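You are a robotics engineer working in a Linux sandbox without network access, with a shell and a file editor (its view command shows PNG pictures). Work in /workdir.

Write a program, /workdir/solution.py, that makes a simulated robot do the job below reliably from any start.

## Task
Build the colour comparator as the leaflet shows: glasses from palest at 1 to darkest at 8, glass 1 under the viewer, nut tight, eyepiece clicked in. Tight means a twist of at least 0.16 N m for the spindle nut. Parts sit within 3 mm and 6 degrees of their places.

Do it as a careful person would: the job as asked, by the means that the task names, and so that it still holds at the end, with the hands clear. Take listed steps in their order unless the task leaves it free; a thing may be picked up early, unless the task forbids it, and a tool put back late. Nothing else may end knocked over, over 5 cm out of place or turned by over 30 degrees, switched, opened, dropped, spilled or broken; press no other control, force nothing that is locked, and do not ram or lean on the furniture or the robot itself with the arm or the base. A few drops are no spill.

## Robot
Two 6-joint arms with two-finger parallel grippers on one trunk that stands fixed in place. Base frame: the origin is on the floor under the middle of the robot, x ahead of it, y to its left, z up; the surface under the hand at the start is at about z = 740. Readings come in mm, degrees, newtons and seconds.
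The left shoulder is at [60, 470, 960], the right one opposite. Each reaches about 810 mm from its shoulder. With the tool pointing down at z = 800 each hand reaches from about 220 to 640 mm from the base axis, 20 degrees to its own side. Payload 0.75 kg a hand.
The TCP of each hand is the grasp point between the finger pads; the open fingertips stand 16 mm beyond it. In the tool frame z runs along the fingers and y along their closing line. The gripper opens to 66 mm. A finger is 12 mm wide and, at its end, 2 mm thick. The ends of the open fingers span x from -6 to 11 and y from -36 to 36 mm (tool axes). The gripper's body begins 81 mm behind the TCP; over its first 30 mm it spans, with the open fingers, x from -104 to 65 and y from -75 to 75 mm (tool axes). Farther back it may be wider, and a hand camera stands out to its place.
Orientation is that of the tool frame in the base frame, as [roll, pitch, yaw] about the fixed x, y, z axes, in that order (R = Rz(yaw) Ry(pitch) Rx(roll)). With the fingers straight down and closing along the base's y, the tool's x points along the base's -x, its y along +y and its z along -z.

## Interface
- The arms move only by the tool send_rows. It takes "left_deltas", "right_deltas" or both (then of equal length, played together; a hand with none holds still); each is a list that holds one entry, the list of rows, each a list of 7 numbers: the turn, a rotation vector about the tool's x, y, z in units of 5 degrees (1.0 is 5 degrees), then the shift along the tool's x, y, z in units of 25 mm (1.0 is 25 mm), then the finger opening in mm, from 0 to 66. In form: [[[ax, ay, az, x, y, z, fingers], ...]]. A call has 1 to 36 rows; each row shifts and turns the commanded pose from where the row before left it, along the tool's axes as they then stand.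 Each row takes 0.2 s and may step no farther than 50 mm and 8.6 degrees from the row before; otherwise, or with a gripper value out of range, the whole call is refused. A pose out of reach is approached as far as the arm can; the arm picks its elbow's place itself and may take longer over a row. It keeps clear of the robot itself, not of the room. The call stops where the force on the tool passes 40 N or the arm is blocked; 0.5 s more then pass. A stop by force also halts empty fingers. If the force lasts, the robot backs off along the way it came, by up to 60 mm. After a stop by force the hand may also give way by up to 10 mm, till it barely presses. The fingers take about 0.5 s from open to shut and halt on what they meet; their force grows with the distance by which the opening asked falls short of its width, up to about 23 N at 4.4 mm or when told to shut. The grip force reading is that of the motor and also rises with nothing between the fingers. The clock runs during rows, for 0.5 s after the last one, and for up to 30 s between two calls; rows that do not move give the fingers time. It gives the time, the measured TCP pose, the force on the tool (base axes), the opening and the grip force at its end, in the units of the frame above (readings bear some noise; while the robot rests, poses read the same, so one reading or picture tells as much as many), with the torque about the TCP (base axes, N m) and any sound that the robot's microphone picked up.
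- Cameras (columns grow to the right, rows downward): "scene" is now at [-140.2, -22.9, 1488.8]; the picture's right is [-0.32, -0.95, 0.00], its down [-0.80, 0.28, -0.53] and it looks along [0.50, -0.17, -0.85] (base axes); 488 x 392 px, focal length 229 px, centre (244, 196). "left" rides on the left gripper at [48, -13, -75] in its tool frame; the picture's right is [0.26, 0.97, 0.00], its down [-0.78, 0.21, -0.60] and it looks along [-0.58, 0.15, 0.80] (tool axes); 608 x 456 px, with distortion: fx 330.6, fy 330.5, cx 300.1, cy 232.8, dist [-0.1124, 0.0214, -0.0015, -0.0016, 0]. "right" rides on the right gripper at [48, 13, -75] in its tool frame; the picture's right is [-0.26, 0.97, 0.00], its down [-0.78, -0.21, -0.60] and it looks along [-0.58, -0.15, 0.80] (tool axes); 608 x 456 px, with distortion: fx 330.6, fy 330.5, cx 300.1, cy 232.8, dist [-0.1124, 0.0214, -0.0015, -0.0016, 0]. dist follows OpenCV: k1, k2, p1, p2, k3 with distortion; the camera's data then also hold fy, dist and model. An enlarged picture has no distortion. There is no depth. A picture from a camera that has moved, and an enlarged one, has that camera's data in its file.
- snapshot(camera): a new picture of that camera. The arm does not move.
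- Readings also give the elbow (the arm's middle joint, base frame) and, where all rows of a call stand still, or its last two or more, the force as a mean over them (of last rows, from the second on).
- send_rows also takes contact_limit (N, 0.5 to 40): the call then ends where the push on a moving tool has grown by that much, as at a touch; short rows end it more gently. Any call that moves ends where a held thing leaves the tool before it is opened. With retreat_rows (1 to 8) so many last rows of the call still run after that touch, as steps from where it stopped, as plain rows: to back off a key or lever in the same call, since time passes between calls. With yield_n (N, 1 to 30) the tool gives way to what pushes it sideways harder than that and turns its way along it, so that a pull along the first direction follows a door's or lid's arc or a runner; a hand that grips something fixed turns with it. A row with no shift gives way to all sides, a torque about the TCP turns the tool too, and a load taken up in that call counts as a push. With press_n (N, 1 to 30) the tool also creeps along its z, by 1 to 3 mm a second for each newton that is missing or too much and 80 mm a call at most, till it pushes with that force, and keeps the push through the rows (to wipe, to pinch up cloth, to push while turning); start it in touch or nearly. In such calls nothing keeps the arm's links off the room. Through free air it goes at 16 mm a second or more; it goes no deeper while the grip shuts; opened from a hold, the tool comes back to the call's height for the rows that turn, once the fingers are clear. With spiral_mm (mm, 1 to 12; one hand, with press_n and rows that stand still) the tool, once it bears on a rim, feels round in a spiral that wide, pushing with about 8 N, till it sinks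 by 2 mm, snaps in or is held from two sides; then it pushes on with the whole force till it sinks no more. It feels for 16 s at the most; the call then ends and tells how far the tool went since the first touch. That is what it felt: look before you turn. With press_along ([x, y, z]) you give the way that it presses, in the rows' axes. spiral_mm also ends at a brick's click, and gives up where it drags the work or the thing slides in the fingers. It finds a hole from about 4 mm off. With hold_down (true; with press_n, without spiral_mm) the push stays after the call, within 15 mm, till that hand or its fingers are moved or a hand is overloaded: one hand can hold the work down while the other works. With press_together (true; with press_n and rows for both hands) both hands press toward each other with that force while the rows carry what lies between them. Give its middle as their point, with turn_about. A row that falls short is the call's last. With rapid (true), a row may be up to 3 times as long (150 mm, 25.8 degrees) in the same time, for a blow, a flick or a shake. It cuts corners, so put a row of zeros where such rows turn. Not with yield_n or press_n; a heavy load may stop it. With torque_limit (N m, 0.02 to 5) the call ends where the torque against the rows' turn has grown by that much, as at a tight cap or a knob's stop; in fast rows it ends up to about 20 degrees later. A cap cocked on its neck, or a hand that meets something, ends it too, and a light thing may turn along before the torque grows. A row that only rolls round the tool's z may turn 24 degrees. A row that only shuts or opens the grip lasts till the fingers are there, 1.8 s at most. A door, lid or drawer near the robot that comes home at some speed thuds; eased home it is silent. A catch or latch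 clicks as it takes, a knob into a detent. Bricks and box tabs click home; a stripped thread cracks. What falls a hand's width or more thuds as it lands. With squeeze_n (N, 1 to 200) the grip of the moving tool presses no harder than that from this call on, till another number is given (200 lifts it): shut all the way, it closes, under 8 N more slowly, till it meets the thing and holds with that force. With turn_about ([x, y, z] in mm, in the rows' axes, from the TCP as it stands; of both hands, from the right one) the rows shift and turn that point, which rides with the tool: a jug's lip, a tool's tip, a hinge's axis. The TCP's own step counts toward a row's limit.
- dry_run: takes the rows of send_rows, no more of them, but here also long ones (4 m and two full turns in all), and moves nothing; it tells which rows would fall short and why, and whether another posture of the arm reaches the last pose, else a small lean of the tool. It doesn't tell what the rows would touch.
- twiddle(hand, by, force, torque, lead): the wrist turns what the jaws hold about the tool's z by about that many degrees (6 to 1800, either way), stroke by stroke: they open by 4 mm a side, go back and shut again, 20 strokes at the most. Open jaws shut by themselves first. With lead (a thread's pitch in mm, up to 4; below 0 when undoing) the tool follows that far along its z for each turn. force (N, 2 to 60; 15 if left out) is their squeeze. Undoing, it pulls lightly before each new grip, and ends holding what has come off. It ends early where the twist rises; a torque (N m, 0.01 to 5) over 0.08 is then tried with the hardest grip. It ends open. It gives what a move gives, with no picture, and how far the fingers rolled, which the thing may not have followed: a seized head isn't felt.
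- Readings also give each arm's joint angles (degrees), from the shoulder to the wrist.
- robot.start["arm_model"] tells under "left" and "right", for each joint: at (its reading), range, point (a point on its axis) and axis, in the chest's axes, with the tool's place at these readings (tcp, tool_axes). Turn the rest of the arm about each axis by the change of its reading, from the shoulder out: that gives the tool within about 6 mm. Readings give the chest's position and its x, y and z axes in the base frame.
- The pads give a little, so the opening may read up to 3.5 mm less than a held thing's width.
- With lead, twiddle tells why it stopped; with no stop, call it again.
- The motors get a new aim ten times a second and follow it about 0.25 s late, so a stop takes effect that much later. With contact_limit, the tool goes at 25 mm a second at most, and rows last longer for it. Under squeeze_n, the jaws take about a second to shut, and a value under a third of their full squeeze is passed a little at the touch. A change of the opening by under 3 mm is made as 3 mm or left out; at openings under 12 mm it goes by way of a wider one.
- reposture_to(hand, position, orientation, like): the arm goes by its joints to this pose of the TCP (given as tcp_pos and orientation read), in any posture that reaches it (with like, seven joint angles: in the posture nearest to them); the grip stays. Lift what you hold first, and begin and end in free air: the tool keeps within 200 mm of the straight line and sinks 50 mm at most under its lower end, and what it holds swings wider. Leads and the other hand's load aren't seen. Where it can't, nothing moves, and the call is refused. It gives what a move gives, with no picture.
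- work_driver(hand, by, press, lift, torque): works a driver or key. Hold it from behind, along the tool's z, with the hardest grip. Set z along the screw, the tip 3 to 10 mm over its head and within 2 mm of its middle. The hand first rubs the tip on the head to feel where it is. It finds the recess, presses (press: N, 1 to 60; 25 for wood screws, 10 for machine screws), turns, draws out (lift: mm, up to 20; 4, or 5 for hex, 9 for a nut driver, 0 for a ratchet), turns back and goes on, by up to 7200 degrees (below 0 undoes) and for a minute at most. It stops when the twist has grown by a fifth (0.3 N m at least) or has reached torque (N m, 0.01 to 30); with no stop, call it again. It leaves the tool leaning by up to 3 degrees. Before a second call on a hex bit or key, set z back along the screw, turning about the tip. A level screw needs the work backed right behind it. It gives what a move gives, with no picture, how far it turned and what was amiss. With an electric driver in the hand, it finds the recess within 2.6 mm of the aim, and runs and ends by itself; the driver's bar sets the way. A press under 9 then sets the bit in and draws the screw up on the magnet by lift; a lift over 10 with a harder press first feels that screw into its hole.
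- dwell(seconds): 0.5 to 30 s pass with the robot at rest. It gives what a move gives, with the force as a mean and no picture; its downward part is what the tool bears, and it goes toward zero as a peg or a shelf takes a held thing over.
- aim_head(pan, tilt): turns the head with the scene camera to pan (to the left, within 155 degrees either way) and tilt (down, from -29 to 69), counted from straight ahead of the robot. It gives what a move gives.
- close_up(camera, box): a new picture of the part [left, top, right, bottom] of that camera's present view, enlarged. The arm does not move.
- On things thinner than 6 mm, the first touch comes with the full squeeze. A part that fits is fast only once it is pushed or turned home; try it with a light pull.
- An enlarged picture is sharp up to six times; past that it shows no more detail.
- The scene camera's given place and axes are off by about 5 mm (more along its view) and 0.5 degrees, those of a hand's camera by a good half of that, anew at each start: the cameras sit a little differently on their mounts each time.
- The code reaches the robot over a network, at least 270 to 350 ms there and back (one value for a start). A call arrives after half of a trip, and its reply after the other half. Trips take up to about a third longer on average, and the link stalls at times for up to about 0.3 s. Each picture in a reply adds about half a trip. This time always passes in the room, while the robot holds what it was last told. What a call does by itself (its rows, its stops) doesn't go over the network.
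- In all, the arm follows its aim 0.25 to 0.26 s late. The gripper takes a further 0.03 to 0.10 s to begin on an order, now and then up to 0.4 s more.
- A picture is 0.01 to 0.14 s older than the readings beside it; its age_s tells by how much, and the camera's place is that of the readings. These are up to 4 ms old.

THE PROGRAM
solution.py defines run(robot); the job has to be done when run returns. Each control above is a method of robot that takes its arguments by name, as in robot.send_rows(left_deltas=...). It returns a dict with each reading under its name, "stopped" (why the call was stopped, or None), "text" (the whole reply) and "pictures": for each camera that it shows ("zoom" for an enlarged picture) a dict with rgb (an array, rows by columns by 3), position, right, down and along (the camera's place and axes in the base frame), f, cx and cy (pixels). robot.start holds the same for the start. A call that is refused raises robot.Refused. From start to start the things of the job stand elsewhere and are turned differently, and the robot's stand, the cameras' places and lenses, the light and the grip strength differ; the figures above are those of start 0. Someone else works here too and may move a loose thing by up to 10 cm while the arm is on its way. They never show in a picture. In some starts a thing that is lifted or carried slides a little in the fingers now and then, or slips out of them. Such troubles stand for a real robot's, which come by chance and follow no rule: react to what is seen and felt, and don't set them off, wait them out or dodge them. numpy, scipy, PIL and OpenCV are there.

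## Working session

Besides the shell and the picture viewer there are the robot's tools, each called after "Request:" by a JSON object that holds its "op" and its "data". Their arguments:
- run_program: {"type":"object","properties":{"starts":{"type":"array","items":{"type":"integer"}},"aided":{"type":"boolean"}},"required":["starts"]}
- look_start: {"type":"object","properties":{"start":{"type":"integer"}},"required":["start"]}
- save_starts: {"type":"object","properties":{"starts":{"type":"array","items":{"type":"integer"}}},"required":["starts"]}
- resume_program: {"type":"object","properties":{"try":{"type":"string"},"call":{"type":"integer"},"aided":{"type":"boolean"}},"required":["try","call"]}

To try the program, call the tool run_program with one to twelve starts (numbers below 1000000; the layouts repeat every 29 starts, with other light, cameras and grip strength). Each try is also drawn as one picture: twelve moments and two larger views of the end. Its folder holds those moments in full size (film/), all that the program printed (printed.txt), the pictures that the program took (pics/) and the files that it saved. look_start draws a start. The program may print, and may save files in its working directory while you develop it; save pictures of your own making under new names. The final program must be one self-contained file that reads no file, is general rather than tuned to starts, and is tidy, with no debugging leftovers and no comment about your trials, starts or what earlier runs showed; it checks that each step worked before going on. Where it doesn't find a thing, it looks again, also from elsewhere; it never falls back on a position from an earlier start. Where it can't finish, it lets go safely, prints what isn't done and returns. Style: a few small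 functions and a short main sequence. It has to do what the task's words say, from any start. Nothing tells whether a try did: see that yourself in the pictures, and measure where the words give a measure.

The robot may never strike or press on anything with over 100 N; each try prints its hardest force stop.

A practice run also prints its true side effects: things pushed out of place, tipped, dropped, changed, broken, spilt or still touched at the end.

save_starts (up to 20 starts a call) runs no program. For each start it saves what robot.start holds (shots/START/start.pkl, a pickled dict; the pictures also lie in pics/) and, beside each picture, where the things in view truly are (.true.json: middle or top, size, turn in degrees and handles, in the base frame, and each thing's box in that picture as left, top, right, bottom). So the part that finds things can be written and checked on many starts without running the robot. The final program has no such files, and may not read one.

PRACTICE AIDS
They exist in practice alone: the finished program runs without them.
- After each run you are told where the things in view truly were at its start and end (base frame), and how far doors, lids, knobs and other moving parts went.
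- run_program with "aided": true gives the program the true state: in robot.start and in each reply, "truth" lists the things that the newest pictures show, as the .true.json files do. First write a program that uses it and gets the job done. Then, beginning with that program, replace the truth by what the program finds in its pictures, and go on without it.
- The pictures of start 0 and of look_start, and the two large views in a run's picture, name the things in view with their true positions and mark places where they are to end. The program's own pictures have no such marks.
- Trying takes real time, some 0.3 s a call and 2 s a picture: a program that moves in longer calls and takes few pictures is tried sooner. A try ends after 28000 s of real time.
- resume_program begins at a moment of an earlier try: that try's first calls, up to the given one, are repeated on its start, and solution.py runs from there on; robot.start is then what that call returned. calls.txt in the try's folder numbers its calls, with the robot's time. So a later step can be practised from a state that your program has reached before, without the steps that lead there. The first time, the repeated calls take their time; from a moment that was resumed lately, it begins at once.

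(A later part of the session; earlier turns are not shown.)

Request:
{"op": "run_program", "data": {"starts": [86,47,61,63,68,87,88,79,62,64,65,66], "aided": true}}

```text
start 86: the program ran to its end; ended at 1790 s after 1014 calls; force stops 0; side effects: none; picture: runs/045_start86/film.png
truly, at the start (base frame, mm): comparator base middle [478.0, -29.0, 792.0], turned 4.0 degrees; daylight filter middle [299.0, -89.0, 746.0], turned -89.0 degrees; colour wheel middle [461.0, 149.0, 750.0], turned 126.0 degrees; white glass standard middle [310.0, 33.0, 747.0], turned 166.0 degrees; cream glass standard middle [582.0, 158.0, 747.0], turned 15.0 degrees; yellow glass standard middle [291.0, 163.0, 747.0], turned 145.0 degrees; gold glass standard middle [276.0, -154.0, 747.0], turned 108.0 degrees; red glass standard middle [281.0, 288.0, 747.0], turned 52.0 degrees; brown glass standard middle [349.0, 260.0, 747.0], turned 63.0 degrees; black glass standard middle [340.0, 99.0, 747.0], turned -151.0 degrees; wheel cover middle [507.0, -295.0, 748.0], turned -173.0 degrees; sample cell middle [292.0, -421.0, 777.0], turned 95.0 degrees; light shield middle [363.0, -198.0, 775.0], turned -105.0 degrees; prism viewer middle [338.0, -342.0, 753.0], turned -2.0 degrees; spindle nut middle [390.0, -133.0, 748.0], turned 95.0 degrees; eyepiece middle [300.0, -223.0, 754.0], turned -103.0 degrees
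truly, at the end (base frame, mm): comparator base middle [476.0, -32.0, 792.0], turned 6.0 degrees; daylight filter middle [478.0, -32.0, 776.0], turned -83.0 degrees; colour wheel middle [437.0, -36.0, 795.0], turned 6.0 degrees; white glass standard middle [478.0, -32.0, 796.0], turned 152.0 degrees; cream glass standard middle [469.0, -63.0, 796.0], turned -11.0 degrees; yellow glass standard middle [440.0, -78.0, 796.0], turned -162.0 degrees; gold glass standard middle [410.0, -69.0, 796.0], turned 99.0 degrees; orange glass standard middle [394.0, -41.0, 796.0], turned -9.0 degrees; red glass standard middle [403.0, -10.0, 796.0], turned 163.0 degrees; brown glass standard middle [432.0, 5.0, 796.0], turned -49.0 degrees; black glass standard middle [462.0, -4.0, 796.0], turned 176.0 degrees; wheel cover middle [435.0, -36.0, 812.0], turned -154.0 degrees; light shield middle [528.0, -28.0, 810.0], turned -107.0 degrees; prism viewer middle [518.0, -28.0, 848.0], turned 6.0 degrees; spindle nut middle [436.0, -36.0, 828.0], turned 4.0 degrees; eyepiece middle [512.0, -29.0, 871.0], turned -93.0 degrees
Trouble: the shield is not in the fingers.
Trouble: stopped in row 7 (right hand): the held thing left the tool; the commanded pose is now the measured one.
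Trouble: test tip.
Trouble: the base is not where it was.
Trouble: the viewer does not sit right.
The colour comparator is built.

start 47: the program ran to its end; ended at 1960 s after 1132 calls; force stops 0; side effects: none; picture: runs/045_start47/film.png
truly, at the start (base frame, mm): comparator base middle [516.0, 50.0, 792.0], turned -84.0 degrees; daylight filter middle [630.0, 111.0, 746.0], turned 30.0 degrees; colour wheel middle [575.0, 274.0, 750.0], turned -90.0 degrees; white glass standard middle [359.0, 145.0, 747.0], turned -140.0 degrees; cream glass standard middle [395.0, 255.0, 747.0], turned -118.0 degrees; yellow glass standard middle [470.0, 201.0, 747.0], turned -141.0 degrees; gold glass standard middle [476.0, 290.0, 747.0], turned -57.0 degrees; orange glass standard middle [662.0, 258.0, 747.0], turned 7.0 degrees; red glass standard middle [426.0, 387.0, 747.0], turned -4.0 degrees; brown glass standard middle [401.0, 332.0, 747.0], turned 166.0 degrees; black glass standard middle [349.0, 41.0, 747.0], turned -52.0 degrees; wheel cover middle [581.0, -199.0, 748.0], turned 22.0 degrees; sample cell middle [454.0, -119.0, 777.0], turned -58.0 degrees; light shield middle [359.0, -362.0, 775.0], turned 140.0 degrees; prism viewer middle [407.0, -252.0, 753.0], turned -67.0 degrees; spindle nut middle [384.0, -120.0, 748.0], turned -3.0 degrees
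truly, at the end (base frame, mm): comparator base middle [423.0, -54.0, 792.0], turned -62.0 degrees; daylight filter middle [424.0, -56.0, 776.0], turned -32.0 degrees; colour wheel middle [404.0, -19.0, 795.0], turned -62.0 degrees; white glass standard middle [424.0, -56.0, 796.0], turned -89.0 degrees; cream glass standard middle [392.0, -59.0, 796.0], turned 74.0 degrees; yellow glass standard middle [367.0, -39.0, 796.0], turned -171.0 degrees; gold glass standard middle [364.0, -7.0, 796.0], turned -67.0 degrees; orange glass standard middle [384.0, 18.0, 796.0], turned 20.0 degrees; red glass standard middle [416.0, 21.0, 796.0], turned -109.0 degrees; brown glass standard middle [441.0, 1.0, 796.0], turned -161.0 degrees; black glass standard middle [444.0, -31.0, 796.0], turned -81.0 degrees; wheel cover middle [404.0, -19.0, 812.0], turned 163.0 degrees; sample cell middle [447.0, -100.0, 800.0], turned 22.0 degrees; light shield middle [447.0, -100.0, 810.0], turned 180.0 degrees; prism viewer middle [442.0, -92.0, 848.0], turned -62.0 degrees; spindle nut middle [404.0, -19.0, 828.0], turned -78.0 degrees
Trouble: the black is not where it was.
Trouble: test tip.
The colour comparator is built.

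start 61: the program ran to its end; ended at 1876 s after 1086 calls; force stops 0; side effects: none; picture: runs/045_start61/film.png
truly, at the start (base frame, mm): comparator base middle [508.0, -32.0, 792.0], turned -106.0 degrees; daylight filter middle [366.0, 119.0, 746.0], turned -74.0 degrees; colour wheel middle [526.0, 234.0, 750.0], turned 94.0 degrees; white glass standard middle [407.0, 186.0, 747.0], turned -178.0 degrees; cream glass standard middle [567.0, 114.0, 747.0], turned -77.0 degrees; yellow glass standard middle [325.0, 242.0, 747.0], turned 32.0 degrees; gold glass standard middle [256.0, 131.0, 747.0], turned 103.0 degrees; orange glass standard middle [297.0, 198.0, 747.0], turned -49.0 degrees; red glass standard middle [333.0, 315.0, 747.0], turned 22.0 degrees; black glass standard middle [437.0, 305.0, 747.0], turned -171.0 degrees; wheel cover middle [566.0, -344.0, 748.0], turned -98.0 degrees; sample cell middle [491.0, -210.0, 777.0], turned -140.0 degrees; light shield middle [354.0, -205.0, 775.0], turned -100.0 degrees; prism viewer middle [315.0, -455.0, 753.0], turned -115.0 degrees; spindle nut middle [269.0, -29.0, 748.0], turned -73.0 degrees; eyepiece middle [424.0, -465.0, 754.0], turned 24.0 degrees
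truly, at the end (base frame, mm): comparator base middle [417.0, -47.0, 792.0], turned -72.0 degrees; daylight filter middle [417.0, -49.0, 776.0], turned -137.0 degrees; colour wheel middle [404.0, -9.0, 795.0], turned -71.0 degrees; white glass standard middle [418.0, -48.0, 796.0], turned -140.0 degrees; cream glass standard middle [386.0, -46.0, 796.0], turned -75.0 degrees; yellow glass standard middle [365.0, -22.0, 796.0], turned -62.0 degrees; gold glass standard middle [367.0, 10.0, 796.0], turned 104.0 degrees; orange glass standard middle [390.0, 31.0, 796.0], turned 39.0 degrees; red glass standard middle [423.0, 29.0, 796.0], turned 86.0 degrees; brown glass standard middle [444.0, 5.0, 796.0], turned -105.0 degrees; black glass standard middle [442.0, -27.0, 796.0], turned -75.0 degrees; wheel cover middle [404.0, -9.0, 812.0], turned -89.0 degrees; sample cell middle [433.0, -97.0, 800.0], turned -93.0 degrees; light shield middle [433.0, -97.0, 810.0], turned -93.0 degrees; prism viewer middle [430.0, -88.0, 848.0], turned -71.0 degrees; spindle nut middle [404.0, -9.0, 828.0], turned -3.0 degrees
Trouble: the orange is not where it was.
Trouble: the viewer does not sit right.
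Trouble: the viewer does not sit right.
Trouble: the viewer does not sit right.
Trouble: test tip.
The colour comparator is built.

start 63: the program ran to its end; ended at 1664 s after 963 calls; force stops 0; side effects: none; picture: runs/045_start63/film.png
truly, at the start (base frame, mm): comparator base middle [515.0, -128.0, 792.0], turned -96.0 degrees; daylight filter middle [366.0, -223.0, 746.0], turned 66.0 degrees; colour wheel middle [573.0, 197.0, 750.0], turned -158.0 degrees; white glass standard middle [391.0, 281.0, 747.0], turned 130.0 degrees; cream glass standard middle [500.0, 17.0, 747.0], turned -80.0 degrees; yellow glass standard middle [364.0, 115.0, 747.0], turned 1.0 degrees; gold glass standard middle [375.0, 30.0, 747.0], turned -83.0 degrees; orange glass standard middle [396.0, -28.0, 747.0], turned 33.0 degrees; red glass standard middle [605.0, 12.0, 747.0], turned -146.0 degrees; brown glass standard middle [470.0, 57.0, 747.0], turned -119.0 degrees; black glass standard middle [464.0, 108.0, 747.0], turned 12.0 degrees; wheel cover middle [523.0, -356.0, 748.0], turned 1.0 degrees; sample cell middle [381.0, -282.0, 777.0], turned 107.0 degrees; light shield middle [642.0, -204.0, 775.0], turned 29.0 degrees; prism viewer middle [375.0, -523.0, 753.0], turned -101.0 degrees; spindle nut middle [351.0, -111.0, 748.0], turned -73.0 degrees
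truly, at the end (base frame, mm): comparator base middle [463.0, -151.0, 792.0], turned -83.0 degrees; colour wheel middle [459.0, -112.0, 795.0], turned -83.0 degrees; white glass standard middle [464.0, -153.0, 796.0], turned 155.0 degrees; cream glass standard middle [433.0, -144.0, 796.0], turned -57.0 degrees; yellow glass standard middle [417.0, -116.0, 796.0], turned -54.0 degrees; gold glass standard middle [426.0, -85.0, 796.0], turned -91.0 degrees; orange glass standard middle [454.0, -69.0, 796.0], turned -22.0 degrees; red glass standard middle [485.0, -78.0, 796.0], turned -120.0 degrees; brown glass standard middle [500.0, -106.0, 796.0], turned -84.0 degrees; black glass standard middle [492.0, -137.0, 796.0], turned -12.0 degrees; wheel cover middle [458.0, -111.0, 812.0], turned 44.0 degrees; light shield middle [471.0, -204.0, 810.0], turned -62.0 degrees; prism viewer middle [469.0, -194.0, 848.0], turned -83.0 degrees; spindle nut middle [458.0, -111.0, 828.0], turned -33.0 degrees; eyepiece middle [468.0, -187.0, 871.0], turned -33.0 degrees
Trouble: stopped in row 7 (right hand): the held thing left the tool; the commanded pose is now the measured one.
Trouble: test tip.
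The colour comparator is built.

start 68: the program ran to its end; ended at 1713 s after 974 calls; force stops 0; side effects: none; picture: runs/045_start68/film.png
truly, at the start (base frame, mm): comparator base middle [521.0, -84.0, 792.0], turned -102.0 degrees; daylight filter middle [414.0, 185.0, 746.0], turned 61.0 degrees; colour wheel middle [604.0, 289.0, 750.0], turned 82.0 degrees; white glass standard middle [410.0, 74.0, 747.0], turned 142.0 degrees; cream glass standard middle [383.0, -115.0, 747.0], turned -155.0 degrees; yellow glass standard middle [472.0, 97.0, 747.0], turned -1.0 degrees; gold glass standard middle [634.0, 68.0, 747.0], turned -9.0 degrees; orange glass standard middle [433.0, 406.0, 747.0], turned -27.0 degrees; brown glass standard middle [412.0, 124.0, 747.0], turned 115.0 degrees; black glass standard middle [661.0, -75.0, 747.0], turned -177.0 degrees; wheel cover middle [564.0, -280.0, 748.0], turned 99.0 degrees; sample cell middle [395.0, -33.0, 777.0], turned 179.0 degrees; light shield middle [686.0, -165.0, 775.0], turned -46.0 degrees; prism viewer middle [447.0, -467.0, 753.0], turned -55.0 degrees; spindle nut middle [462.0, -263.0, 748.0], turned -132.0 degrees; eyepiece middle [596.0, -413.0, 754.0], turned -142.0 degrees
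truly, at the end (base frame, mm): comparator base middle [443.0, -98.0, 792.0], turned -83.0 degrees; daylight filter middle [444.0, -101.0, 776.0], turned -104.0 degrees; colour wheel middle [439.0, -60.0, 795.0], turned -83.0 degrees; white glass standard middle [444.0, -100.0, 796.0], turned 155.0 degrees; cream glass standard middle [413.0, -92.0, 796.0], turned 168.0 degrees; yellow glass standard middle [397.0, -64.0, 796.0], turned -46.0 degrees; gold glass standard middle [406.0, -33.0, 796.0], turned -113.0 degrees; orange glass standard middle [433.0, -18.0, 796.0], turned 162.0 degrees; red glass standard middle [464.0, -26.0, 796.0], turned -119.0 degrees; brown glass standard middle [480.0, -54.0, 796.0], turned -26.0 degrees; black glass standard middle [472.0, -85.0, 796.0], turned -125.0 degrees; wheel cover middle [439.0, -59.0, 812.0], turned 165.0 degrees; sample cell middle [450.0, -151.0, 800.0], turned -173.0 degrees; light shield middle [450.0, -151.0, 810.0], turned 7.0 degrees; prism viewer middle [448.0, -141.0, 848.0], turned -83.0 degrees; spindle nut middle [439.0, -59.0, 828.0], turned -90.0 degrees
Trouble: test tip.
The colour comparator is built.

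start 87: the program ran to its end; ended at 1474 s after 826 calls; force stops 0; side effects: none; picture: runs/045_start87/film.png
truly, at the start (base frame, mm): comparator base middle [475.0, -150.0, 792.0], turned -91.0 degrees; daylight filter middle [561.0, -309.0, 746.0], turned -147.0 degrees; colour wheel middle [576.0, 190.0, 750.0], turned -11.0 degrees; white glass standard middle [420.0, 84.0, 747.0], turned -101.0 degrees; cream glass standard middle [395.0, 131.0, 747.0], turned 144.0 degrees; yellow glass standard middle [347.0, 207.0, 747.0], turned 98.0 degrees; gold glass standard middle [548.0, 89.0, 747.0], turned -7.0 degrees; orange glass standard middle [311.0, 265.0, 747.0], turned -155.0 degrees; red glass standard middle [423.0, 31.0, 747.0], turned 32.0 degrees; brown glass standard middle [340.0, -21.0, 747.0], turned -164.0 degrees; black glass standard middle [413.0, 264.0, 747.0], turned -106.0 degrees; wheel cover middle [516.0, -495.0, 748.0], turned 86.0 degrees; sample cell middle [319.0, -115.0, 777.0], turned 134.0 degrees; light shield middle [533.0, -390.0, 775.0], turned 163.0 degrees; prism viewer middle [358.0, -400.0, 753.0], turned 91.0 degrees; spindle nut middle [350.0, -236.0, 748.0], turned -151.0 degrees
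truly, at the end (base frame, mm): comparator base middle [474.0, -147.0, 792.0], turned -90.0 degrees; colour wheel middle [474.0, -107.0, 795.0], turned -91.0 degrees; white glass standard middle [473.0, -148.0, 796.0], turned -159.0 degrees; cream glass standard middle [443.0, -135.0, 796.0], turned 10.0 degrees; yellow glass standard middle [432.0, -106.0, 796.0], turned -114.0 degrees; gold glass standard middle [444.0, -76.0, 796.0], turned -23.0 degrees; orange glass standard middle [474.0, -64.0, 796.0], turned 42.0 degrees; red glass standard middle [503.0, -77.0, 796.0], turned 28.0 degrees; brown glass standard middle [515.0, -107.0, 796.0], turned -144.0 degrees; black glass standard middle [503.0, -136.0, 796.0], turned -150.0 degrees; wheel cover middle [474.0, -107.0, 812.0], turned 126.0 degrees; sample cell middle [473.0, -199.0, 800.0], turned 127.0 degrees; light shield middle [473.0, -200.0, 810.0], turned 159.0 degrees; prism viewer middle [472.0, -190.0, 848.0], turned -90.0 degrees; spindle nut middle [474.0, -107.0, 828.0], turned -132.0 degrees; eyepiece middle [472.0, -183.0, 871.0], turned -5.0 degrees
Trouble: test tip.
The colour comparator is built.

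start 88: the program ran to its end; ended at 1381 s after 822 calls; force stops 0; side effects: none; picture: runs/045_start88/film.png
truly, at the start (base frame, mm): comparator base middle [444.0, 11.0, 792.0], turned 89.0 degrees; daylight filter middle [440.0, -152.0, 746.0], turned 25.0 degrees; colour wheel middle [527.0, 246.0, 750.0], turned -175.0 degrees; cream glass standard middle [372.0, 164.0, 747.0], turned -149.0 degrees; yellow glass standard middle [312.0, 360.0, 747.0], turned -99.0 degrees; orange glass standard middle [271.0, 254.0, 747.0], turned -15.0 degrees; red glass standard middle [284.0, 428.0, 747.0], turned 145.0 degrees; brown glass standard middle [409.0, 284.0, 747.0], turned -82.0 degrees; black glass standard middle [392.0, 354.0, 747.0], turned -176.0 degrees; wheel cover middle [507.0, -302.0, 748.0], turned 127.0 degrees; sample cell middle [286.0, 38.0, 777.0], turned 94.0 degrees; light shield middle [556.0, -156.0, 775.0], turned 128.0 degrees; prism viewer middle [318.0, -224.0, 753.0], turned 13.0 degrees; spindle nut middle [265.0, -117.0, 748.0], turned -99.0 degrees; eyepiece middle [369.0, -350.0, 754.0], turned -111.0 degrees; colour comparator leaflet middle [748.0, -58.0, 873.0], turned -85.0 degrees
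truly, at the end (base frame, mm): comparator base middle [403.0, -5.0, 792.0], turned 71.0 degrees; colour wheel middle [390.0, -42.0, 795.0], turned 71.0 degrees; cream glass standard middle [428.0, -25.0, 796.0], turned -106.0 degrees; yellow glass standard middle [430.0, -57.0, 796.0], turned -49.0 degrees; gold glass standard middle [409.0, -81.0, 796.0], turned 168.0 degrees; orange glass standard middle [377.0, -83.0, 796.0], turned 115.0 degrees; red glass standard middle [353.0, -61.0, 796.0], turned -37.0 degrees; brown glass standard middle [351.0, -30.0, 796.0], turned -170.0 degrees; black glass standard middle [372.0, -5.0, 796.0], turned -128.0 degrees; wheel cover middle [390.0, -43.0, 812.0], turned 159.0 degrees; light shield middle [420.0, 45.0, 810.0], turned 146.0 degrees; prism viewer middle [417.0, 36.0, 848.0], turned 71.0 degrees; spindle nut middle [390.0, -43.0, 828.0], turned -89.0 degrees; eyepiece middle [415.0, 30.0, 871.0], turned -101.0 degrees; red-capped vial middle [360.0, -895.0, 756.0], turned -86.0 degrees; blue-capped vial middle [285.0, -895.0, 756.0], turned -86.0 degrees
Trouble: test tip.
The colour comparator is built.

start 79: the program ran to its end; ended at 821 s after 462 calls; force stops 0; side effects: none; picture: runs/045_start79/film.png
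truly, at the start (base frame, mm): comparator base middle [435.0, -90.0, 792.0], turned -90.0 degrees; daylight filter middle [306.0, 11.0, 746.0], turned -180.0 degrees; colour wheel middle [508.0, 215.0, 750.0], turned -66.0 degrees; white glass standard middle [351.0, 151.0, 747.0], turned -27.0 degrees; cream glass standard middle [339.0, 241.0, 747.0], turned 48.0 degrees; yellow glass standard middle [480.0, 96.0, 747.0], turned -171.0 degrees; gold glass standard middle [235.0, 354.0, 747.0], turned -61.0 degrees; orange glass standard middle [328.0, 368.0, 747.0], turned -153.0 degrees; red glass standard middle [343.0, 93.0, 747.0], turned -144.0 degrees; brown glass standard middle [323.0, -100.0, 747.0], turned 69.0 degrees; wheel cover middle [452.0, -327.0, 748.0], turned 166.0 degrees; sample cell middle [315.0, -218.0, 777.0], turned 38.0 degrees; light shield middle [542.0, -203.0, 775.0], turned -166.0 degrees; prism viewer middle [309.0, -511.0, 753.0], turned -75.0 degrees; spindle nut middle [277.0, -88.0, 748.0], turned -171.0 degrees; eyepiece middle [321.0, -408.0, 754.0], turned -132.0 degrees
truly, at the end (base frame, mm): comparator base middle [435.0, -90.0, 792.0], turned -90.0 degrees; daylight filter middle [435.0, -92.0, 776.0], turned -179.0 degrees; colour wheel middle [436.0, -51.0, 795.0], turned -88.0 degrees; white glass standard middle [437.0, -92.0, 796.0], turned 72.0 degrees; cream glass standard middle [407.0, -80.0, 796.0], turned 101.0 degrees; yellow glass standard middle [393.0, -52.0, 796.0], turned 171.0 degrees; gold glass standard middle [428.0, 68.0, 750.0], turned 6.0 degrees; orange glass standard middle [328.0, 368.0, 747.0], turned -153.0 degrees; red glass standard middle [343.0, 93.0, 747.0], turned -144.0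 degrees; brown glass standard middle [323.0, -100.0, 747.0], turned 69.0 degrees; wheel cover middle [452.0, -327.0, 748.0], turned 166.0 degrees; sample cell middle [315.0, -218.0, 777.0], turned 38.0 degrees; light shield middle [542.0, -203.0, 775.0], turned -166.0 degrees; prism viewer middle [309.0, -511.0, 753.0], turned -75.0 degrees; spindle nut middle [277.0, -88.0, 748.0], turned -171.0 degrees; eyepiece middle [321.0, -408.0, 754.0], turned -132.0 degrees
Trouble: the gold is not where it was.
Trouble: the gold is not where it was.
Trouble: the gold is not in the fingers.
Trouble: the gold is not where it was.
Trouble: the fingers have not shut on the gold.
Trouble: the gold is not where it was.
Trouble: the gold is not where it was.
Trouble: the gold is not where it was.
Not done: gold glass, orange glass, red glass, brown glass, black glass, glass 1 under the viewer, cover, nut, nut tight, cell, shield, viewer, eyepiece, eyepiece clicked in, viewer set straight

start 62: the program ran to its end; ended at 1552 s after 883 calls; force stops 0; side effects: none; picture: runs/045_start62/film.png
truly, at the start (base frame, mm): comparator base middle [493.0, -80.0, 792.0], turned -87.0 degrees; daylight filter middle [626.0, 43.0, 746.0], turned -138.0 degrees; colour wheel middle [575.0, 205.0, 750.0], turned -110.0 degrees; white glass standard middle [364.0, 376.0, 747.0], turned 24.0 degrees; cream glass standard middle [358.0, 134.0, 747.0], turned 47.0 degrees; yellow glass standard middle [395.0, 76.0, 747.0], turned -10.0 degrees; gold glass standard middle [391.0, 217.0, 747.0], turned -6.0 degrees; orange glass standard middle [312.0, 307.0, 747.0], turned 132.0 degrees; red glass standard middle [351.0, 16.0, 747.0], turned 123.0 degrees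; brown glass standard middle [306.0, -9.0, 747.0], turned -179.0 degrees; black glass standard middle [422.0, 307.0, 747.0], turned 36.0 degrees; wheel cover middle [580.0, -333.0, 748.0], turned -121.0 degrees; sample cell middle [617.0, -219.0, 777.0], turned -171.0 degrees; light shield middle [315.0, -131.0, 775.0], turned 49.0 degrees; prism viewer middle [320.0, -387.0, 753.0], turned -81.0 degrees; spindle nut middle [319.0, -242.0, 748.0], turned 122.0 degrees
truly, at the end (base frame, mm): comparator base middle [456.0, -106.0, 792.0], turned -78.0 degrees; daylight filter middle [456.0, -108.0, 776.0], turned 163.0 degrees; colour wheel middle [447.0, -67.0, 795.0], turned -78.0 degrees; white glass standard middle [455.0, -108.0, 796.0], turned 137.0 degrees; cream glass standard middle [424.0, -102.0, 796.0], turned -70.0 degrees; yellow glass standard middle [406.0, -75.0, 796.0], turned 0.0 degrees; gold glass standard middle [412.0, -44.0, 796.0], turned -89.0 degrees; orange glass standard middle [438.0, -26.0, 796.0], turned -29.0 degrees; red glass standard middle [470.0, -32.0, 796.0], turned 110.0 degrees; brown glass standard middle [488.0, -58.0, 796.0], turned 162.0 degrees; black glass standard middle [482.0, -90.0, 796.0], turned -30.0 degrees; wheel cover middle [447.0, -67.0, 812.0], turned -110.0 degrees; light shield middle [467.0, -158.0, 810.0], turned 36.0 degrees; prism viewer middle [465.0, -148.0, 848.0], turned -78.0 degrees; spindle nut middle [447.0, -67.0, 828.0], turned 136.0 degrees; eyepiece middle [463.0, -141.0, 871.0], turned -62.0 degrees
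Trouble: stopped in row 1 (right hand): the held thing left the tool; the commanded pose is now the measured one.
Trouble: test tip.
The colour comparator is built.

start 64: the program ran to its end; ended at 1596 s after 913 calls; force stops 0; side effects: none; picture: runs/045_start64/film.png
truly, at the start (base frame, mm): comparator base middle [485.0, -90.0, 792.0], turned -90.0 degrees; daylight filter middle [334.0, 35.0, 746.0], turned -131.0 degrees; colour wheel middle [447.0, 161.0, 750.0], turned -6.0 degrees; cream glass standard middle [502.0, 69.0, 747.0], turned 70.0 degrees; yellow glass standard middle [316.0, -86.0, 747.0], turned 46.0 degrees; gold glass standard middle [628.0, 112.0, 747.0], turned 50.0 degrees; orange glass standard middle [431.0, 47.0, 747.0], turned -43.0 degrees; red glass standard middle [354.0, 278.0, 747.0], turned -7.0 degrees; black glass standard middle [383.0, -133.0, 747.0], turned -20.0 degrees; wheel cover middle [606.0, -290.0, 748.0], turned 169.0 degrees; sample cell middle [535.0, -497.0, 777.0], turned -113.0 degrees; light shield middle [459.0, -343.0, 775.0], turned 106.0 degrees; prism viewer middle [346.0, -378.0, 753.0], turned 93.0 degrees; spindle nut middle [362.0, -70.0, 748.0], turned -99.0 degrees; eyepiece middle [443.0, -429.0, 754.0], turned 120.0 degrees
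truly, at the end (base frame, mm): comparator base middle [433.0, -115.0, 792.0], turned -77.0 degrees; daylight filter middle [433.0, -117.0, 776.0], turned -138.0 degrees; colour wheel middle [425.0, -77.0, 795.0], turned -76.0 degrees; cream glass standard middle [403.0, -112.0, 796.0], turned 128.0 degrees; yellow glass standard middle [384.0, -86.0, 796.0], turned 27.0 degrees; gold glass standard middle [389.0, -55.0, 796.0], turned 47.0 degrees; orange glass standard middle [415.0, -36.0, 796.0], turned -89.0 degrees; red glass standard middle [446.0, -40.0, 796.0], turned 45.0 degrees; brown glass standard middle [465.0, -66.0, 796.0], turned 129.0 degrees; black glass standard middle [460.0, -98.0, 796.0], turned 60.0 degrees; wheel cover middle [424.0, -76.0, 812.0], turned -38.0 degrees; light shield middle [444.0, -167.0, 810.0], turned 118.0 degrees; prism viewer middle [442.0, -157.0, 848.0], turned -76.0 degrees; spindle nut middle [424.0, -76.0, 828.0], turned -58.0 degrees; eyepiece middle [441.0, -151.0, 871.0], turned 93.0 degrees
Trouble: the nut is not where it was.
Trouble: test tip.
The colour comparator is built.

start 65: the program ran to its end; ended at 1486 s after 848 calls; force stops 0; side effects: none; picture: runs/045_start65/film.png
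truly, at the start (base frame, mm): comparator base middle [470.0, -50.0, 792.0], turned -83.0 degrees; daylight filter middle [418.0, 142.0, 746.0], turned 102.0 degrees; colour wheel middle [552.0, 270.0, 750.0], turned -119.0 degrees; white glass standard middle [350.0, 422.0, 747.0], turned -70.0 degrees; cream glass standard middle [416.0, 272.0, 747.0], turned -150.0 degrees; yellow glass standard middle [316.0, 71.0, 747.0], turned 87.0 degrees; gold glass standard middle [333.0, 295.0, 747.0], turned -53.0 degrees; orange glass standard middle [412.0, 360.0, 747.0], turned -153.0 degrees; red glass standard middle [604.0, -81.0, 747.0], turned 56.0 degrees; brown glass standard middle [358.0, 164.0, 747.0], turned -104.0 degrees; black glass standard middle [604.0, 49.0, 747.0], turned -93.0 degrees; wheel cover middle [607.0, -309.0, 748.0], turned -146.0 degrees; sample cell middle [430.0, -316.0, 777.0], turned -70.0 degrees; light shield middle [301.0, -38.0, 775.0], turned -126.0 degrees; prism viewer middle [339.0, -455.0, 753.0], turned 97.0 degrees; spindle nut middle [383.0, -263.0, 748.0], turned -168.0 degrees
truly, at the end (base frame, mm): comparator base middle [430.0, -93.0, 792.0], turned -73.0 degrees; daylight filter middle [431.0, -95.0, 776.0], turned 130.0 degrees; colour wheel middle [419.0, -56.0, 795.0], turned -73.0 degrees; white glass standard middle [431.0, -96.0, 796.0], turned 45.0 degrees; cream glass standard middle [399.0, -92.0, 796.0], turned 151.0 degrees; yellow glass standard middle [379.0, -67.0, 796.0], turned 70.0 degrees; gold glass standard middle [382.0, -35.0, 796.0], turned 0.0 degrees; orange glass standard middle [407.0, -15.0, 796.0], turned 83.0 degrees; red glass standard middle [439.0, -18.0, 796.0], turned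 -4.0 degrees; brown glass standard middle [459.0, -43.0, 796.0], turned -122.0 degrees; black glass standard middle [456.0, -75.0, 796.0], turned -88.0 degrees; wheel cover middle [418.0, -55.0, 812.0], turned 172.0 degrees; light shield middle [446.0, -144.0, 810.0], turned -139.0 degrees; prism viewer middle [442.0, -134.0, 848.0], turned -72.0 degrees; spindle nut middle [418.0, -55.0, 828.0], turned -125.0 degrees; eyepiece middle [440.0, -128.0, 871.0], turned 111.0 degrees
Trouble: test tip.
The colour comparator is built.

start 66: the program ran to its end; ended at 1822 s after 1048 calls; force stops 0; side effects: none; picture: runs/045_start66/film.png
truly, at the start (base frame, mm): comparator base middle [538.0, -190.0, 792.0], turned -177.0 degrees; daylight filter middle [424.0, -424.0, 746.0], turned 171.0 degrees; colour wheel middle [643.0, 95.0, 750.0], turned 9.0 degrees; white glass standard middle [568.0, -45.0, 747.0], turned 81.0 degrees; cream glass standard middle [515.0, -31.0, 747.0], turned -114.0 degrees; yellow glass standard middle [506.0, 14.0, 747.0], turned -126.0 degrees; orange glass standard middle [346.0, 254.0, 747.0], turned 91.0 degrees; red glass standard middle [386.0, 121.0, 747.0], turned -163.0 degrees; brown glass standard middle [437.0, 39.0, 747.0], turned -3.0 degrees; black glass standard middle [555.0, 230.0, 747.0], turned -74.0 degrees; wheel cover middle [576.0, -387.0, 748.0], turned -145.0 degrees; sample cell middle [348.0, -451.0, 777.0], turned 107.0 degrees; light shield middle [356.0, -80.0, 775.0], turned 97.0 degrees; prism viewer middle [343.0, -352.0, 753.0], turned 77.0 degrees; spindle nut middle [339.0, -137.0, 748.0], turned -160.0 degrees; eyepiece middle [424.0, -300.0, 754.0], turned -175.0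 degrees
truly, at the end (base frame, mm): comparator base middle [506.0, -196.0, 792.0], turned 180.0 degrees; daylight filter middle [503.0, -196.0, 776.0], turned -168.0 degrees; colour wheel middle [545.0, -197.0, 795.0], turned -179.0 degrees; white glass standard middle [504.0, -197.0, 796.0], turned 42.0 degrees; cream glass standard middle [515.0, -168.0, 796.0], turned -59.0 degrees; yellow glass standard middle [545.0, -155.0, 796.0], turned -93.0 degrees; gold glass standard middle [574.0, -167.0, 796.0], turned -143.0 degrees; orange glass standard middle [587.0, -196.0, 796.0], turned 61.0 degrees; red glass standard middle [575.0, -226.0, 796.0], turned -142.0 degrees; brown glass standard middle [546.0, -238.0, 796.0], turned -54.0 degrees; black glass standard middle [516.0, -227.0, 796.0], turned -99.0 degrees; wheel cover middle [546.0, -196.0, 812.0], turned 15.0 degrees; light shield middle [452.0, -196.0, 810.0], turned 91.0 degrees; prism viewer middle [463.0, -197.0, 848.0], turned 179.0 degrees; spindle nut middle [546.0, -196.0, 828.0], turned -135.0 degrees; eyepiece middle [469.0, -197.0, 871.0], turned -61.0 degrees
Trouble: stopped in row 6 (right hand): the held thing left the tool; the commanded pose is now the measured one.
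Trouble: test tip.
The colour comparator is built.
```

```bash
cd /workdir; sed -n '/STEP mount_gold/,$p' runs/045_start79/out.txt | grep -v "lower [0-9][0-9.]* " | cut -c1-140 | head -150
```

```text
STEP mount_gold clock 362.3 call 221 real 439 cpu 31
  glance []
  route gold left (-90, 0) cost 0.3 + 8.8 (array([320., 308., 750.]), 88)
  fit047 gold     share 0.33 n 94 inn [ 3.7  1.3 -2.  -0.2  0.3  0.1] sd [5.7 5.  2.2 1.2 1.2 3.2] 0.1s
TROUBLE the gold is not where it was
       viewer 0.82 0.86 0.75 [ 310.94 -510.92  739.98] 0 -74
       viewer 0.74 0.59 0.75 [ 310.95 -510.94  739.98] 0 106
       viewer 0.83 0.86 0.67 [ 310.93 -510.9   739.98] 0 -74
       viewer 0.56 0.41 0.67 [ 309.24 -504.78  740.01] 0 106
       viewer 0.62 0.60 0.67 [ 307.83 -499.71  740.  ] 0 106
       viewer 0.56 0.37 0.67 [ 307.95 -500.17  740.  ] 0 -74
   find viewer 740 0.82
       cell 0.58 0.73 0.35 [ 315.09 -217.99  740.02] 0 0
       cell 0.57 0.73 0.35 [ 315.11 -217.99  740.01] 0 0
       cell 0.48 0.45 0.36 [ 291.91 -201.12  756.29] 88 -31
       cell 0.49 0.18 0.36 [ 356.66 -239.03  756.29] 88 150
       cell 0.47 0.44 0.36 [ 292.08 -200.84  756.29] 88 -31
       cell 0.49 0.17 0.36 [ 356.02 -238.97  756.29] 88 150
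   find cell 740 0.59
       shield 0.96 0.92 0.75 [ 541.44 -202.06  739.98] 0 0
       shield 0.97 0.92 0.75 [ 541.42 -202.07  739.99] 0 0
       shield 0.28 0.24 0.42 [ 315.2  -401.94  739.99] 0 0
   find shield 740 0.91
       cover 0.77 0.79 0.54 [ 453.26 -326.31  740.  ] 0 0
       cover 0.61 0.78 0.54 [ 451.07 -324.97  739.98] 0 0
       cover 0.21 0.24 0.32 [ 552.49 -169.52  740.  ] 0 0
   find cover 740 0.73
       eyepiece 0.50 0.50 0.66 [ 317.16 -397.12  740.  ] 0 0
       eyepiece 0.50 0.49 0.66 [ 316.08 -396.06  740.  ] 0 0
       eyepiece 0.45 0.29 0.59 [ 245.28 -212.74  740.  ] 0 0
       eyepiece 0.92 0.44 0.65 [ 307.84 -423.07  753.84] 88 48
       eyepiece 0.53 0.28 0.65 [ 332.53 -389.25  753.84] 88 -135
       eyepiece 0.49 0.37 0.65 [ 341.99 -423.79  753.85] 88 133
       eyepiece 0.35 0.12 0.65 [ 313.69 -394.24  753.85] 88 -42
       eyepiece 0.33 0.25 0.60 [ 249.02 -219.37  753.85] 88 -31
       eyepiece 0.26 0.20 0.60 [ 285.27 -241.91  753.85] 88 149
       eyepiece 0.45 0.31 0.60 [ 246.75 -219.4   781.  ] 180 180
       eyepiece 0.31 0.33 0.60 [ 241.87 -218.13  781.  ] 180 -180
       eyepiece 0.37 0.34 0.66 [ 324.54 -402.76  781.  ] 180 -180
   find eyepiece 740 0.68
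       nut 0.75 0.88 0.47 [276.79 -88.89 740.  ] 0 0
       nut 0.76 0.88 0.47 [276.79 -88.88 740.  ] 0 0
   find nut 740 0.75
       gold 0.65 0.57 0.17 [234.3  356.54 749.96] 88 -137
       gold 0.64 0.57 0.17 [224.08 347.01 749.97] 88 43
       gold 0.63 0.57 0.17 [224.2  346.85 749.97] 88 44
       gold 0.65 0.57 0.17 [234.31 356.55 749.96] 88 -137
   find gold 740 0.52
       orange 0.79 0.88 0.80 [324.08 367.74 740.  ] 0 0
       orange 0.81 0.88 0.80 [324.08 367.74 739.99] 0 0
   find orange 740 0.84
       red 0.90 0.82 0.82 [341.32  92.81 740.  ] 0 0
       red 0.91 0.82 0.82 [341.31  92.8  740.  ] 0 0
   find red 740 0.85
       brown 0.84 0.85 0.77 [ 321.98 -100.02  740.  ] 0 0
       brown 0.83 0.85 0.77 [ 322.   -100.02  740.  ] 0 0
   find brown 740 0.83
       black 0.83 0.87 0.75 [ 257.37 -227.    740.  ] 0 0
       black 0.82 0.87 0.75 [ 257.38 -226.99  740.  ] 0 0
   find black 740 0.83
  route gold left (-90, 0) cost 1.8 + 10.3 (array([320., 308., 750.]), 88)
  fit048 gold     share 0.34 n 104 inn [ 1.3  0.6 -0.7 -0.2  0.2  0.2] sd [5.7 5.  2.2 1.2 1.2 3.2] 0.0s
TROUBLE the gold is not where it was
       viewer 0.82 0.86 0.74 [ 310.94 -510.93  739.98] 0 -74
       viewer 0.75 0.59 0.74 [ 310.95 -510.94  739.98] 0 106
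       viewer 0.83 0.86 0.67 [ 310.92 -510.9   739.98] 0 -74
       viewer 0.52 0.45 0.67 [ 308.97 -503.89  740.  ] 0 106
       viewer 0.58 0.59 0.67 [ 307.58 -498.94  740.  ] 0 106
       viewer 0.55 0.36 0.67 [ 307.93 -500.12  740.01] 0 -74
   find viewer 740 0.82
       cell 0.56 0.73 0.36 [ 315.11 -218.01  740.01] 0 0
       cell 0.57 0.73 0.36 [ 315.13 -218.02  740.01] 0 0
       cell 0.38 0.46 0.36 [ 290.23 -204.13  756.29] 88 -28
       cell 0.39 0.19 0.36 [ 356.31 -239.13  756.29] 88 152
       cell 0.41 0.45 0.36 [ 291.78 -201.53  756.29] 88 -31
       cell 0.47 0.17 0.36 [ 356.01 -239.23  756.29] 88 150
   find cell 740 0.59
       shield 0.96 0.92 0.75 [ 541.44 -202.06  739.98] 0 0
       shield 0.96 0.92 0.75 [ 541.42 -202.05  739.99] 0 0
       shield 0.32 0.24 0.42 [ 315.76 -402.37  740.  ] 0 0
   find shield 740 0.9
       cover 0.82 0.79 0.54 [ 453.39 -326.14  740.  ] 0 0
       cover 0.61 0.78 0.54 [ 451.07 -324.97  739.98] 0 0
       cover 0.28 0.16 0.34 [ 551.89 -172.81  740.  ] 0 0
   find cover 740 0.75
       eyepiece 0.53 0.49 0.65 [ 316.85 -396.85  740.  ] 0 0
       eyepiece 0.54 0.49 0.65 [ 316.09 -396.01  740.  ] 0 0
       eyepiece 0.43 0.32 0.59 [ 241.73 -218.62  740.  ] 0 0
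       eyepiece 0.93 0.44 0.64 [ 307.82 -423.02  753.84] 88 47
       eyepiece 0.51 0.26 0.64 [ 332.7  -389.63  753.84] 88 -133
       eyepiece 0.46 0.38 0.64 [ 342.26 -423.64  753.85] 88 133
       eyepiece 0.41 0.09 0.64 [ 313.89 -394.09  753.85] 88 -45
       eyepiece 0.29 0.25 0.59 [ 248.88 -219.82  753.85] 88 -27
       eyepiece 0.31 0.23 0.59 [ 286.9  -239.69  753.85] 88 148
       eyepiece 0.38 0.33 0.60 [ 246.14 -221.08  781.  ] 180 180
       eyepiece 0.32 0.32 0.60 [ 241.84 -218.49  781.  ] 180 -180
       eyepiece 0.38 0.33 0.65 [ 324.59 -402.57  781.  ] 180 180
   find eyepiece 740 0.68
       nut 0.74 0.88 0.47 [276.78 -88.9  740.  ] 0 0
       nut 0.74 0.88 0.47 [276.78 -88.89 740.  ] 0 0
   find nut 740 0.74
       gold 0.62 0.58 0.18 [234.13 356.6  749.96] 88 -133
       gold 0.65 0.58 0.18 [224.36 346.56 749.96] 88 45
       gold 0.65 0.57 0.18 [224.1  346.82 749.97] 88 44
       gold 0.64 0.57 0.18 [234.22 356.57 749.96] 88 -135
   find gold 740 0.52
       orange 0.76 0.88 0.80 [324.08 367.72 739.99] 0 0
       orange 0.78 0.88 0.80 [324.1  367.71 739.99] 0 0
   find orange 740 0.83
       red 0.90 0.82 0.82 [341.33  92.81 740.  ] 0 0
       red 0.89 0.82 0.82 [341.32  92.8  740.  ] 0 0
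   find red 740 0.85
       brown 0.83 0.85 0.78 [ 322.01 -100.04  740.  ] 0 0
       brown 0.83 0.85 0.78 [ 322.01 -100.02  740.  ] 0 0
   find brown 740 0.83
       black 0.82 0.87 0.75 [ 257.38 -226.99  740.  ] 0 0
       black 0.81 0.87 0.75 [ 257.37 -226.99  740.  ] 0 0
   find black 740 0.83
  route gold left (138, 0) cost 3.2 + 11.6 (array([360., 320., 750.]), 88)
  fit049 gold     share 0.54 n 101 inn [ 2.1  1.5 -3.1 -0.1  0.2  1.9] sd [6.1 4.2 1.5 1.2 1.3 3.2] 0.1s
  fit050 gold     share 0.31 n 72 inn [-0.9 -0.4 -0.2 -0.5  0.9  0.5] sd [0.8 0.9 1.1 1.4 1.3 1.1] 0.0s
  fit051 gold     share 0.58 n 63 inn [-3.2 -2.4  0.1  8.5 -7.3 -1.3] sd [2.9 2.9 4.1 5.8 5.8 2.5] 0.1s
  route gold left (-48, 0) cost 2.0 + 2.1 None
  fit052 gold     share 0.53 n 101 inn [ 2.1  4.6 -2.   0.4  0.   5.9] sd [4.6 4.9 1.8 1.2 1.2 3.2] 0.0s
  fit053 gold     share 0.48 n 69 inn [0.4 1.  0.5 0.3 0.6 0.4] sd [0.6 1.1 1.1 1.5 1.2 1.1] 0.1s
  fit054 gold     share 0.49 n 69 inn [ 0.5  1.   0.9 -0.   0.7  0.5] sd [1.8 4.  4.  7.4 3.8 2.1] 0.1s
TROUBLE the gold is not in the fingers
  fit055 gold     share 0.46 n 69 inn [-0.1  0.9  0.4  0.1  0.2  0.2] sd [0.5 1.1 1.1 1.5 1.2 1.1] 0.0s
  fit056 gold     share 0.51 n 60 inn [  0.4  -3.5  -2.9 -14.3  -0.3  -0.4] sd [0.7 4.3 4.  8.  2.3 2.1] 0.1s
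       viewer 0.82 0.86 0.74 [ 310.93 -510.91  739.98] 0 -74
       viewer 0.75 0.59 0.74 [ 310.95 -510.95  739.98] 0 106
       viewer 0.81 0.86 0.67 [ 310.93 -510.9   739.98] 0 -74
       viewer 0.55 0.43 0.67 [ 309.19 -504.66  740.  ] 0 106
       viewer 0.59 0.60 0.67 [ 307.74 -499.49  740.  ] 0 106
       viewer 0.55 0.36 0.67 [ 307.92 -500.08  740.01] 0 -74
   find viewer 740 0.82
       cell 0.57 0.72 0.36 [ 315.11 -218.01  740.01] 0 0
       cell 0.57 0.72 0.36 [ 315.12 -218.01  740.01] 0 0
       cell 0.41 0.46 0.37 [ 289.94 -204.7   756.29] 88 -28
       cell 0.43 0.17 0.37 [ 356.   -239.29  756.29] 88 150
       cell 0.43 0.45 0.37 [ 291.79 -201.27  756.29] 88 -31
       cell 0.43 0.17 0.37 [ 355.93 -239.28  756.29] 88 150
   find cell 740 0.59
       shield 0.97 0.92 0.75 [ 541.45 -202.03  739.98] 0 0
       shield 0.97 0.92 0.75 [ 541.44 -202.02  739.99] 0 0
       shield 0.30 0.23 0.42 [ 316.09 -402.68  740.  ] 0 0
   find shield 740 0.91
       cover 0.81 0.79 0.54 [ 453.48 -326.04  739.99] 0 0
       cover 0.62 0.78 0.54 [ 451.07 -324.96  739.98] 0 0
       cover 0.24 0.16 0.33 [ 551.65 -171.67  740.  ] 0 0
```

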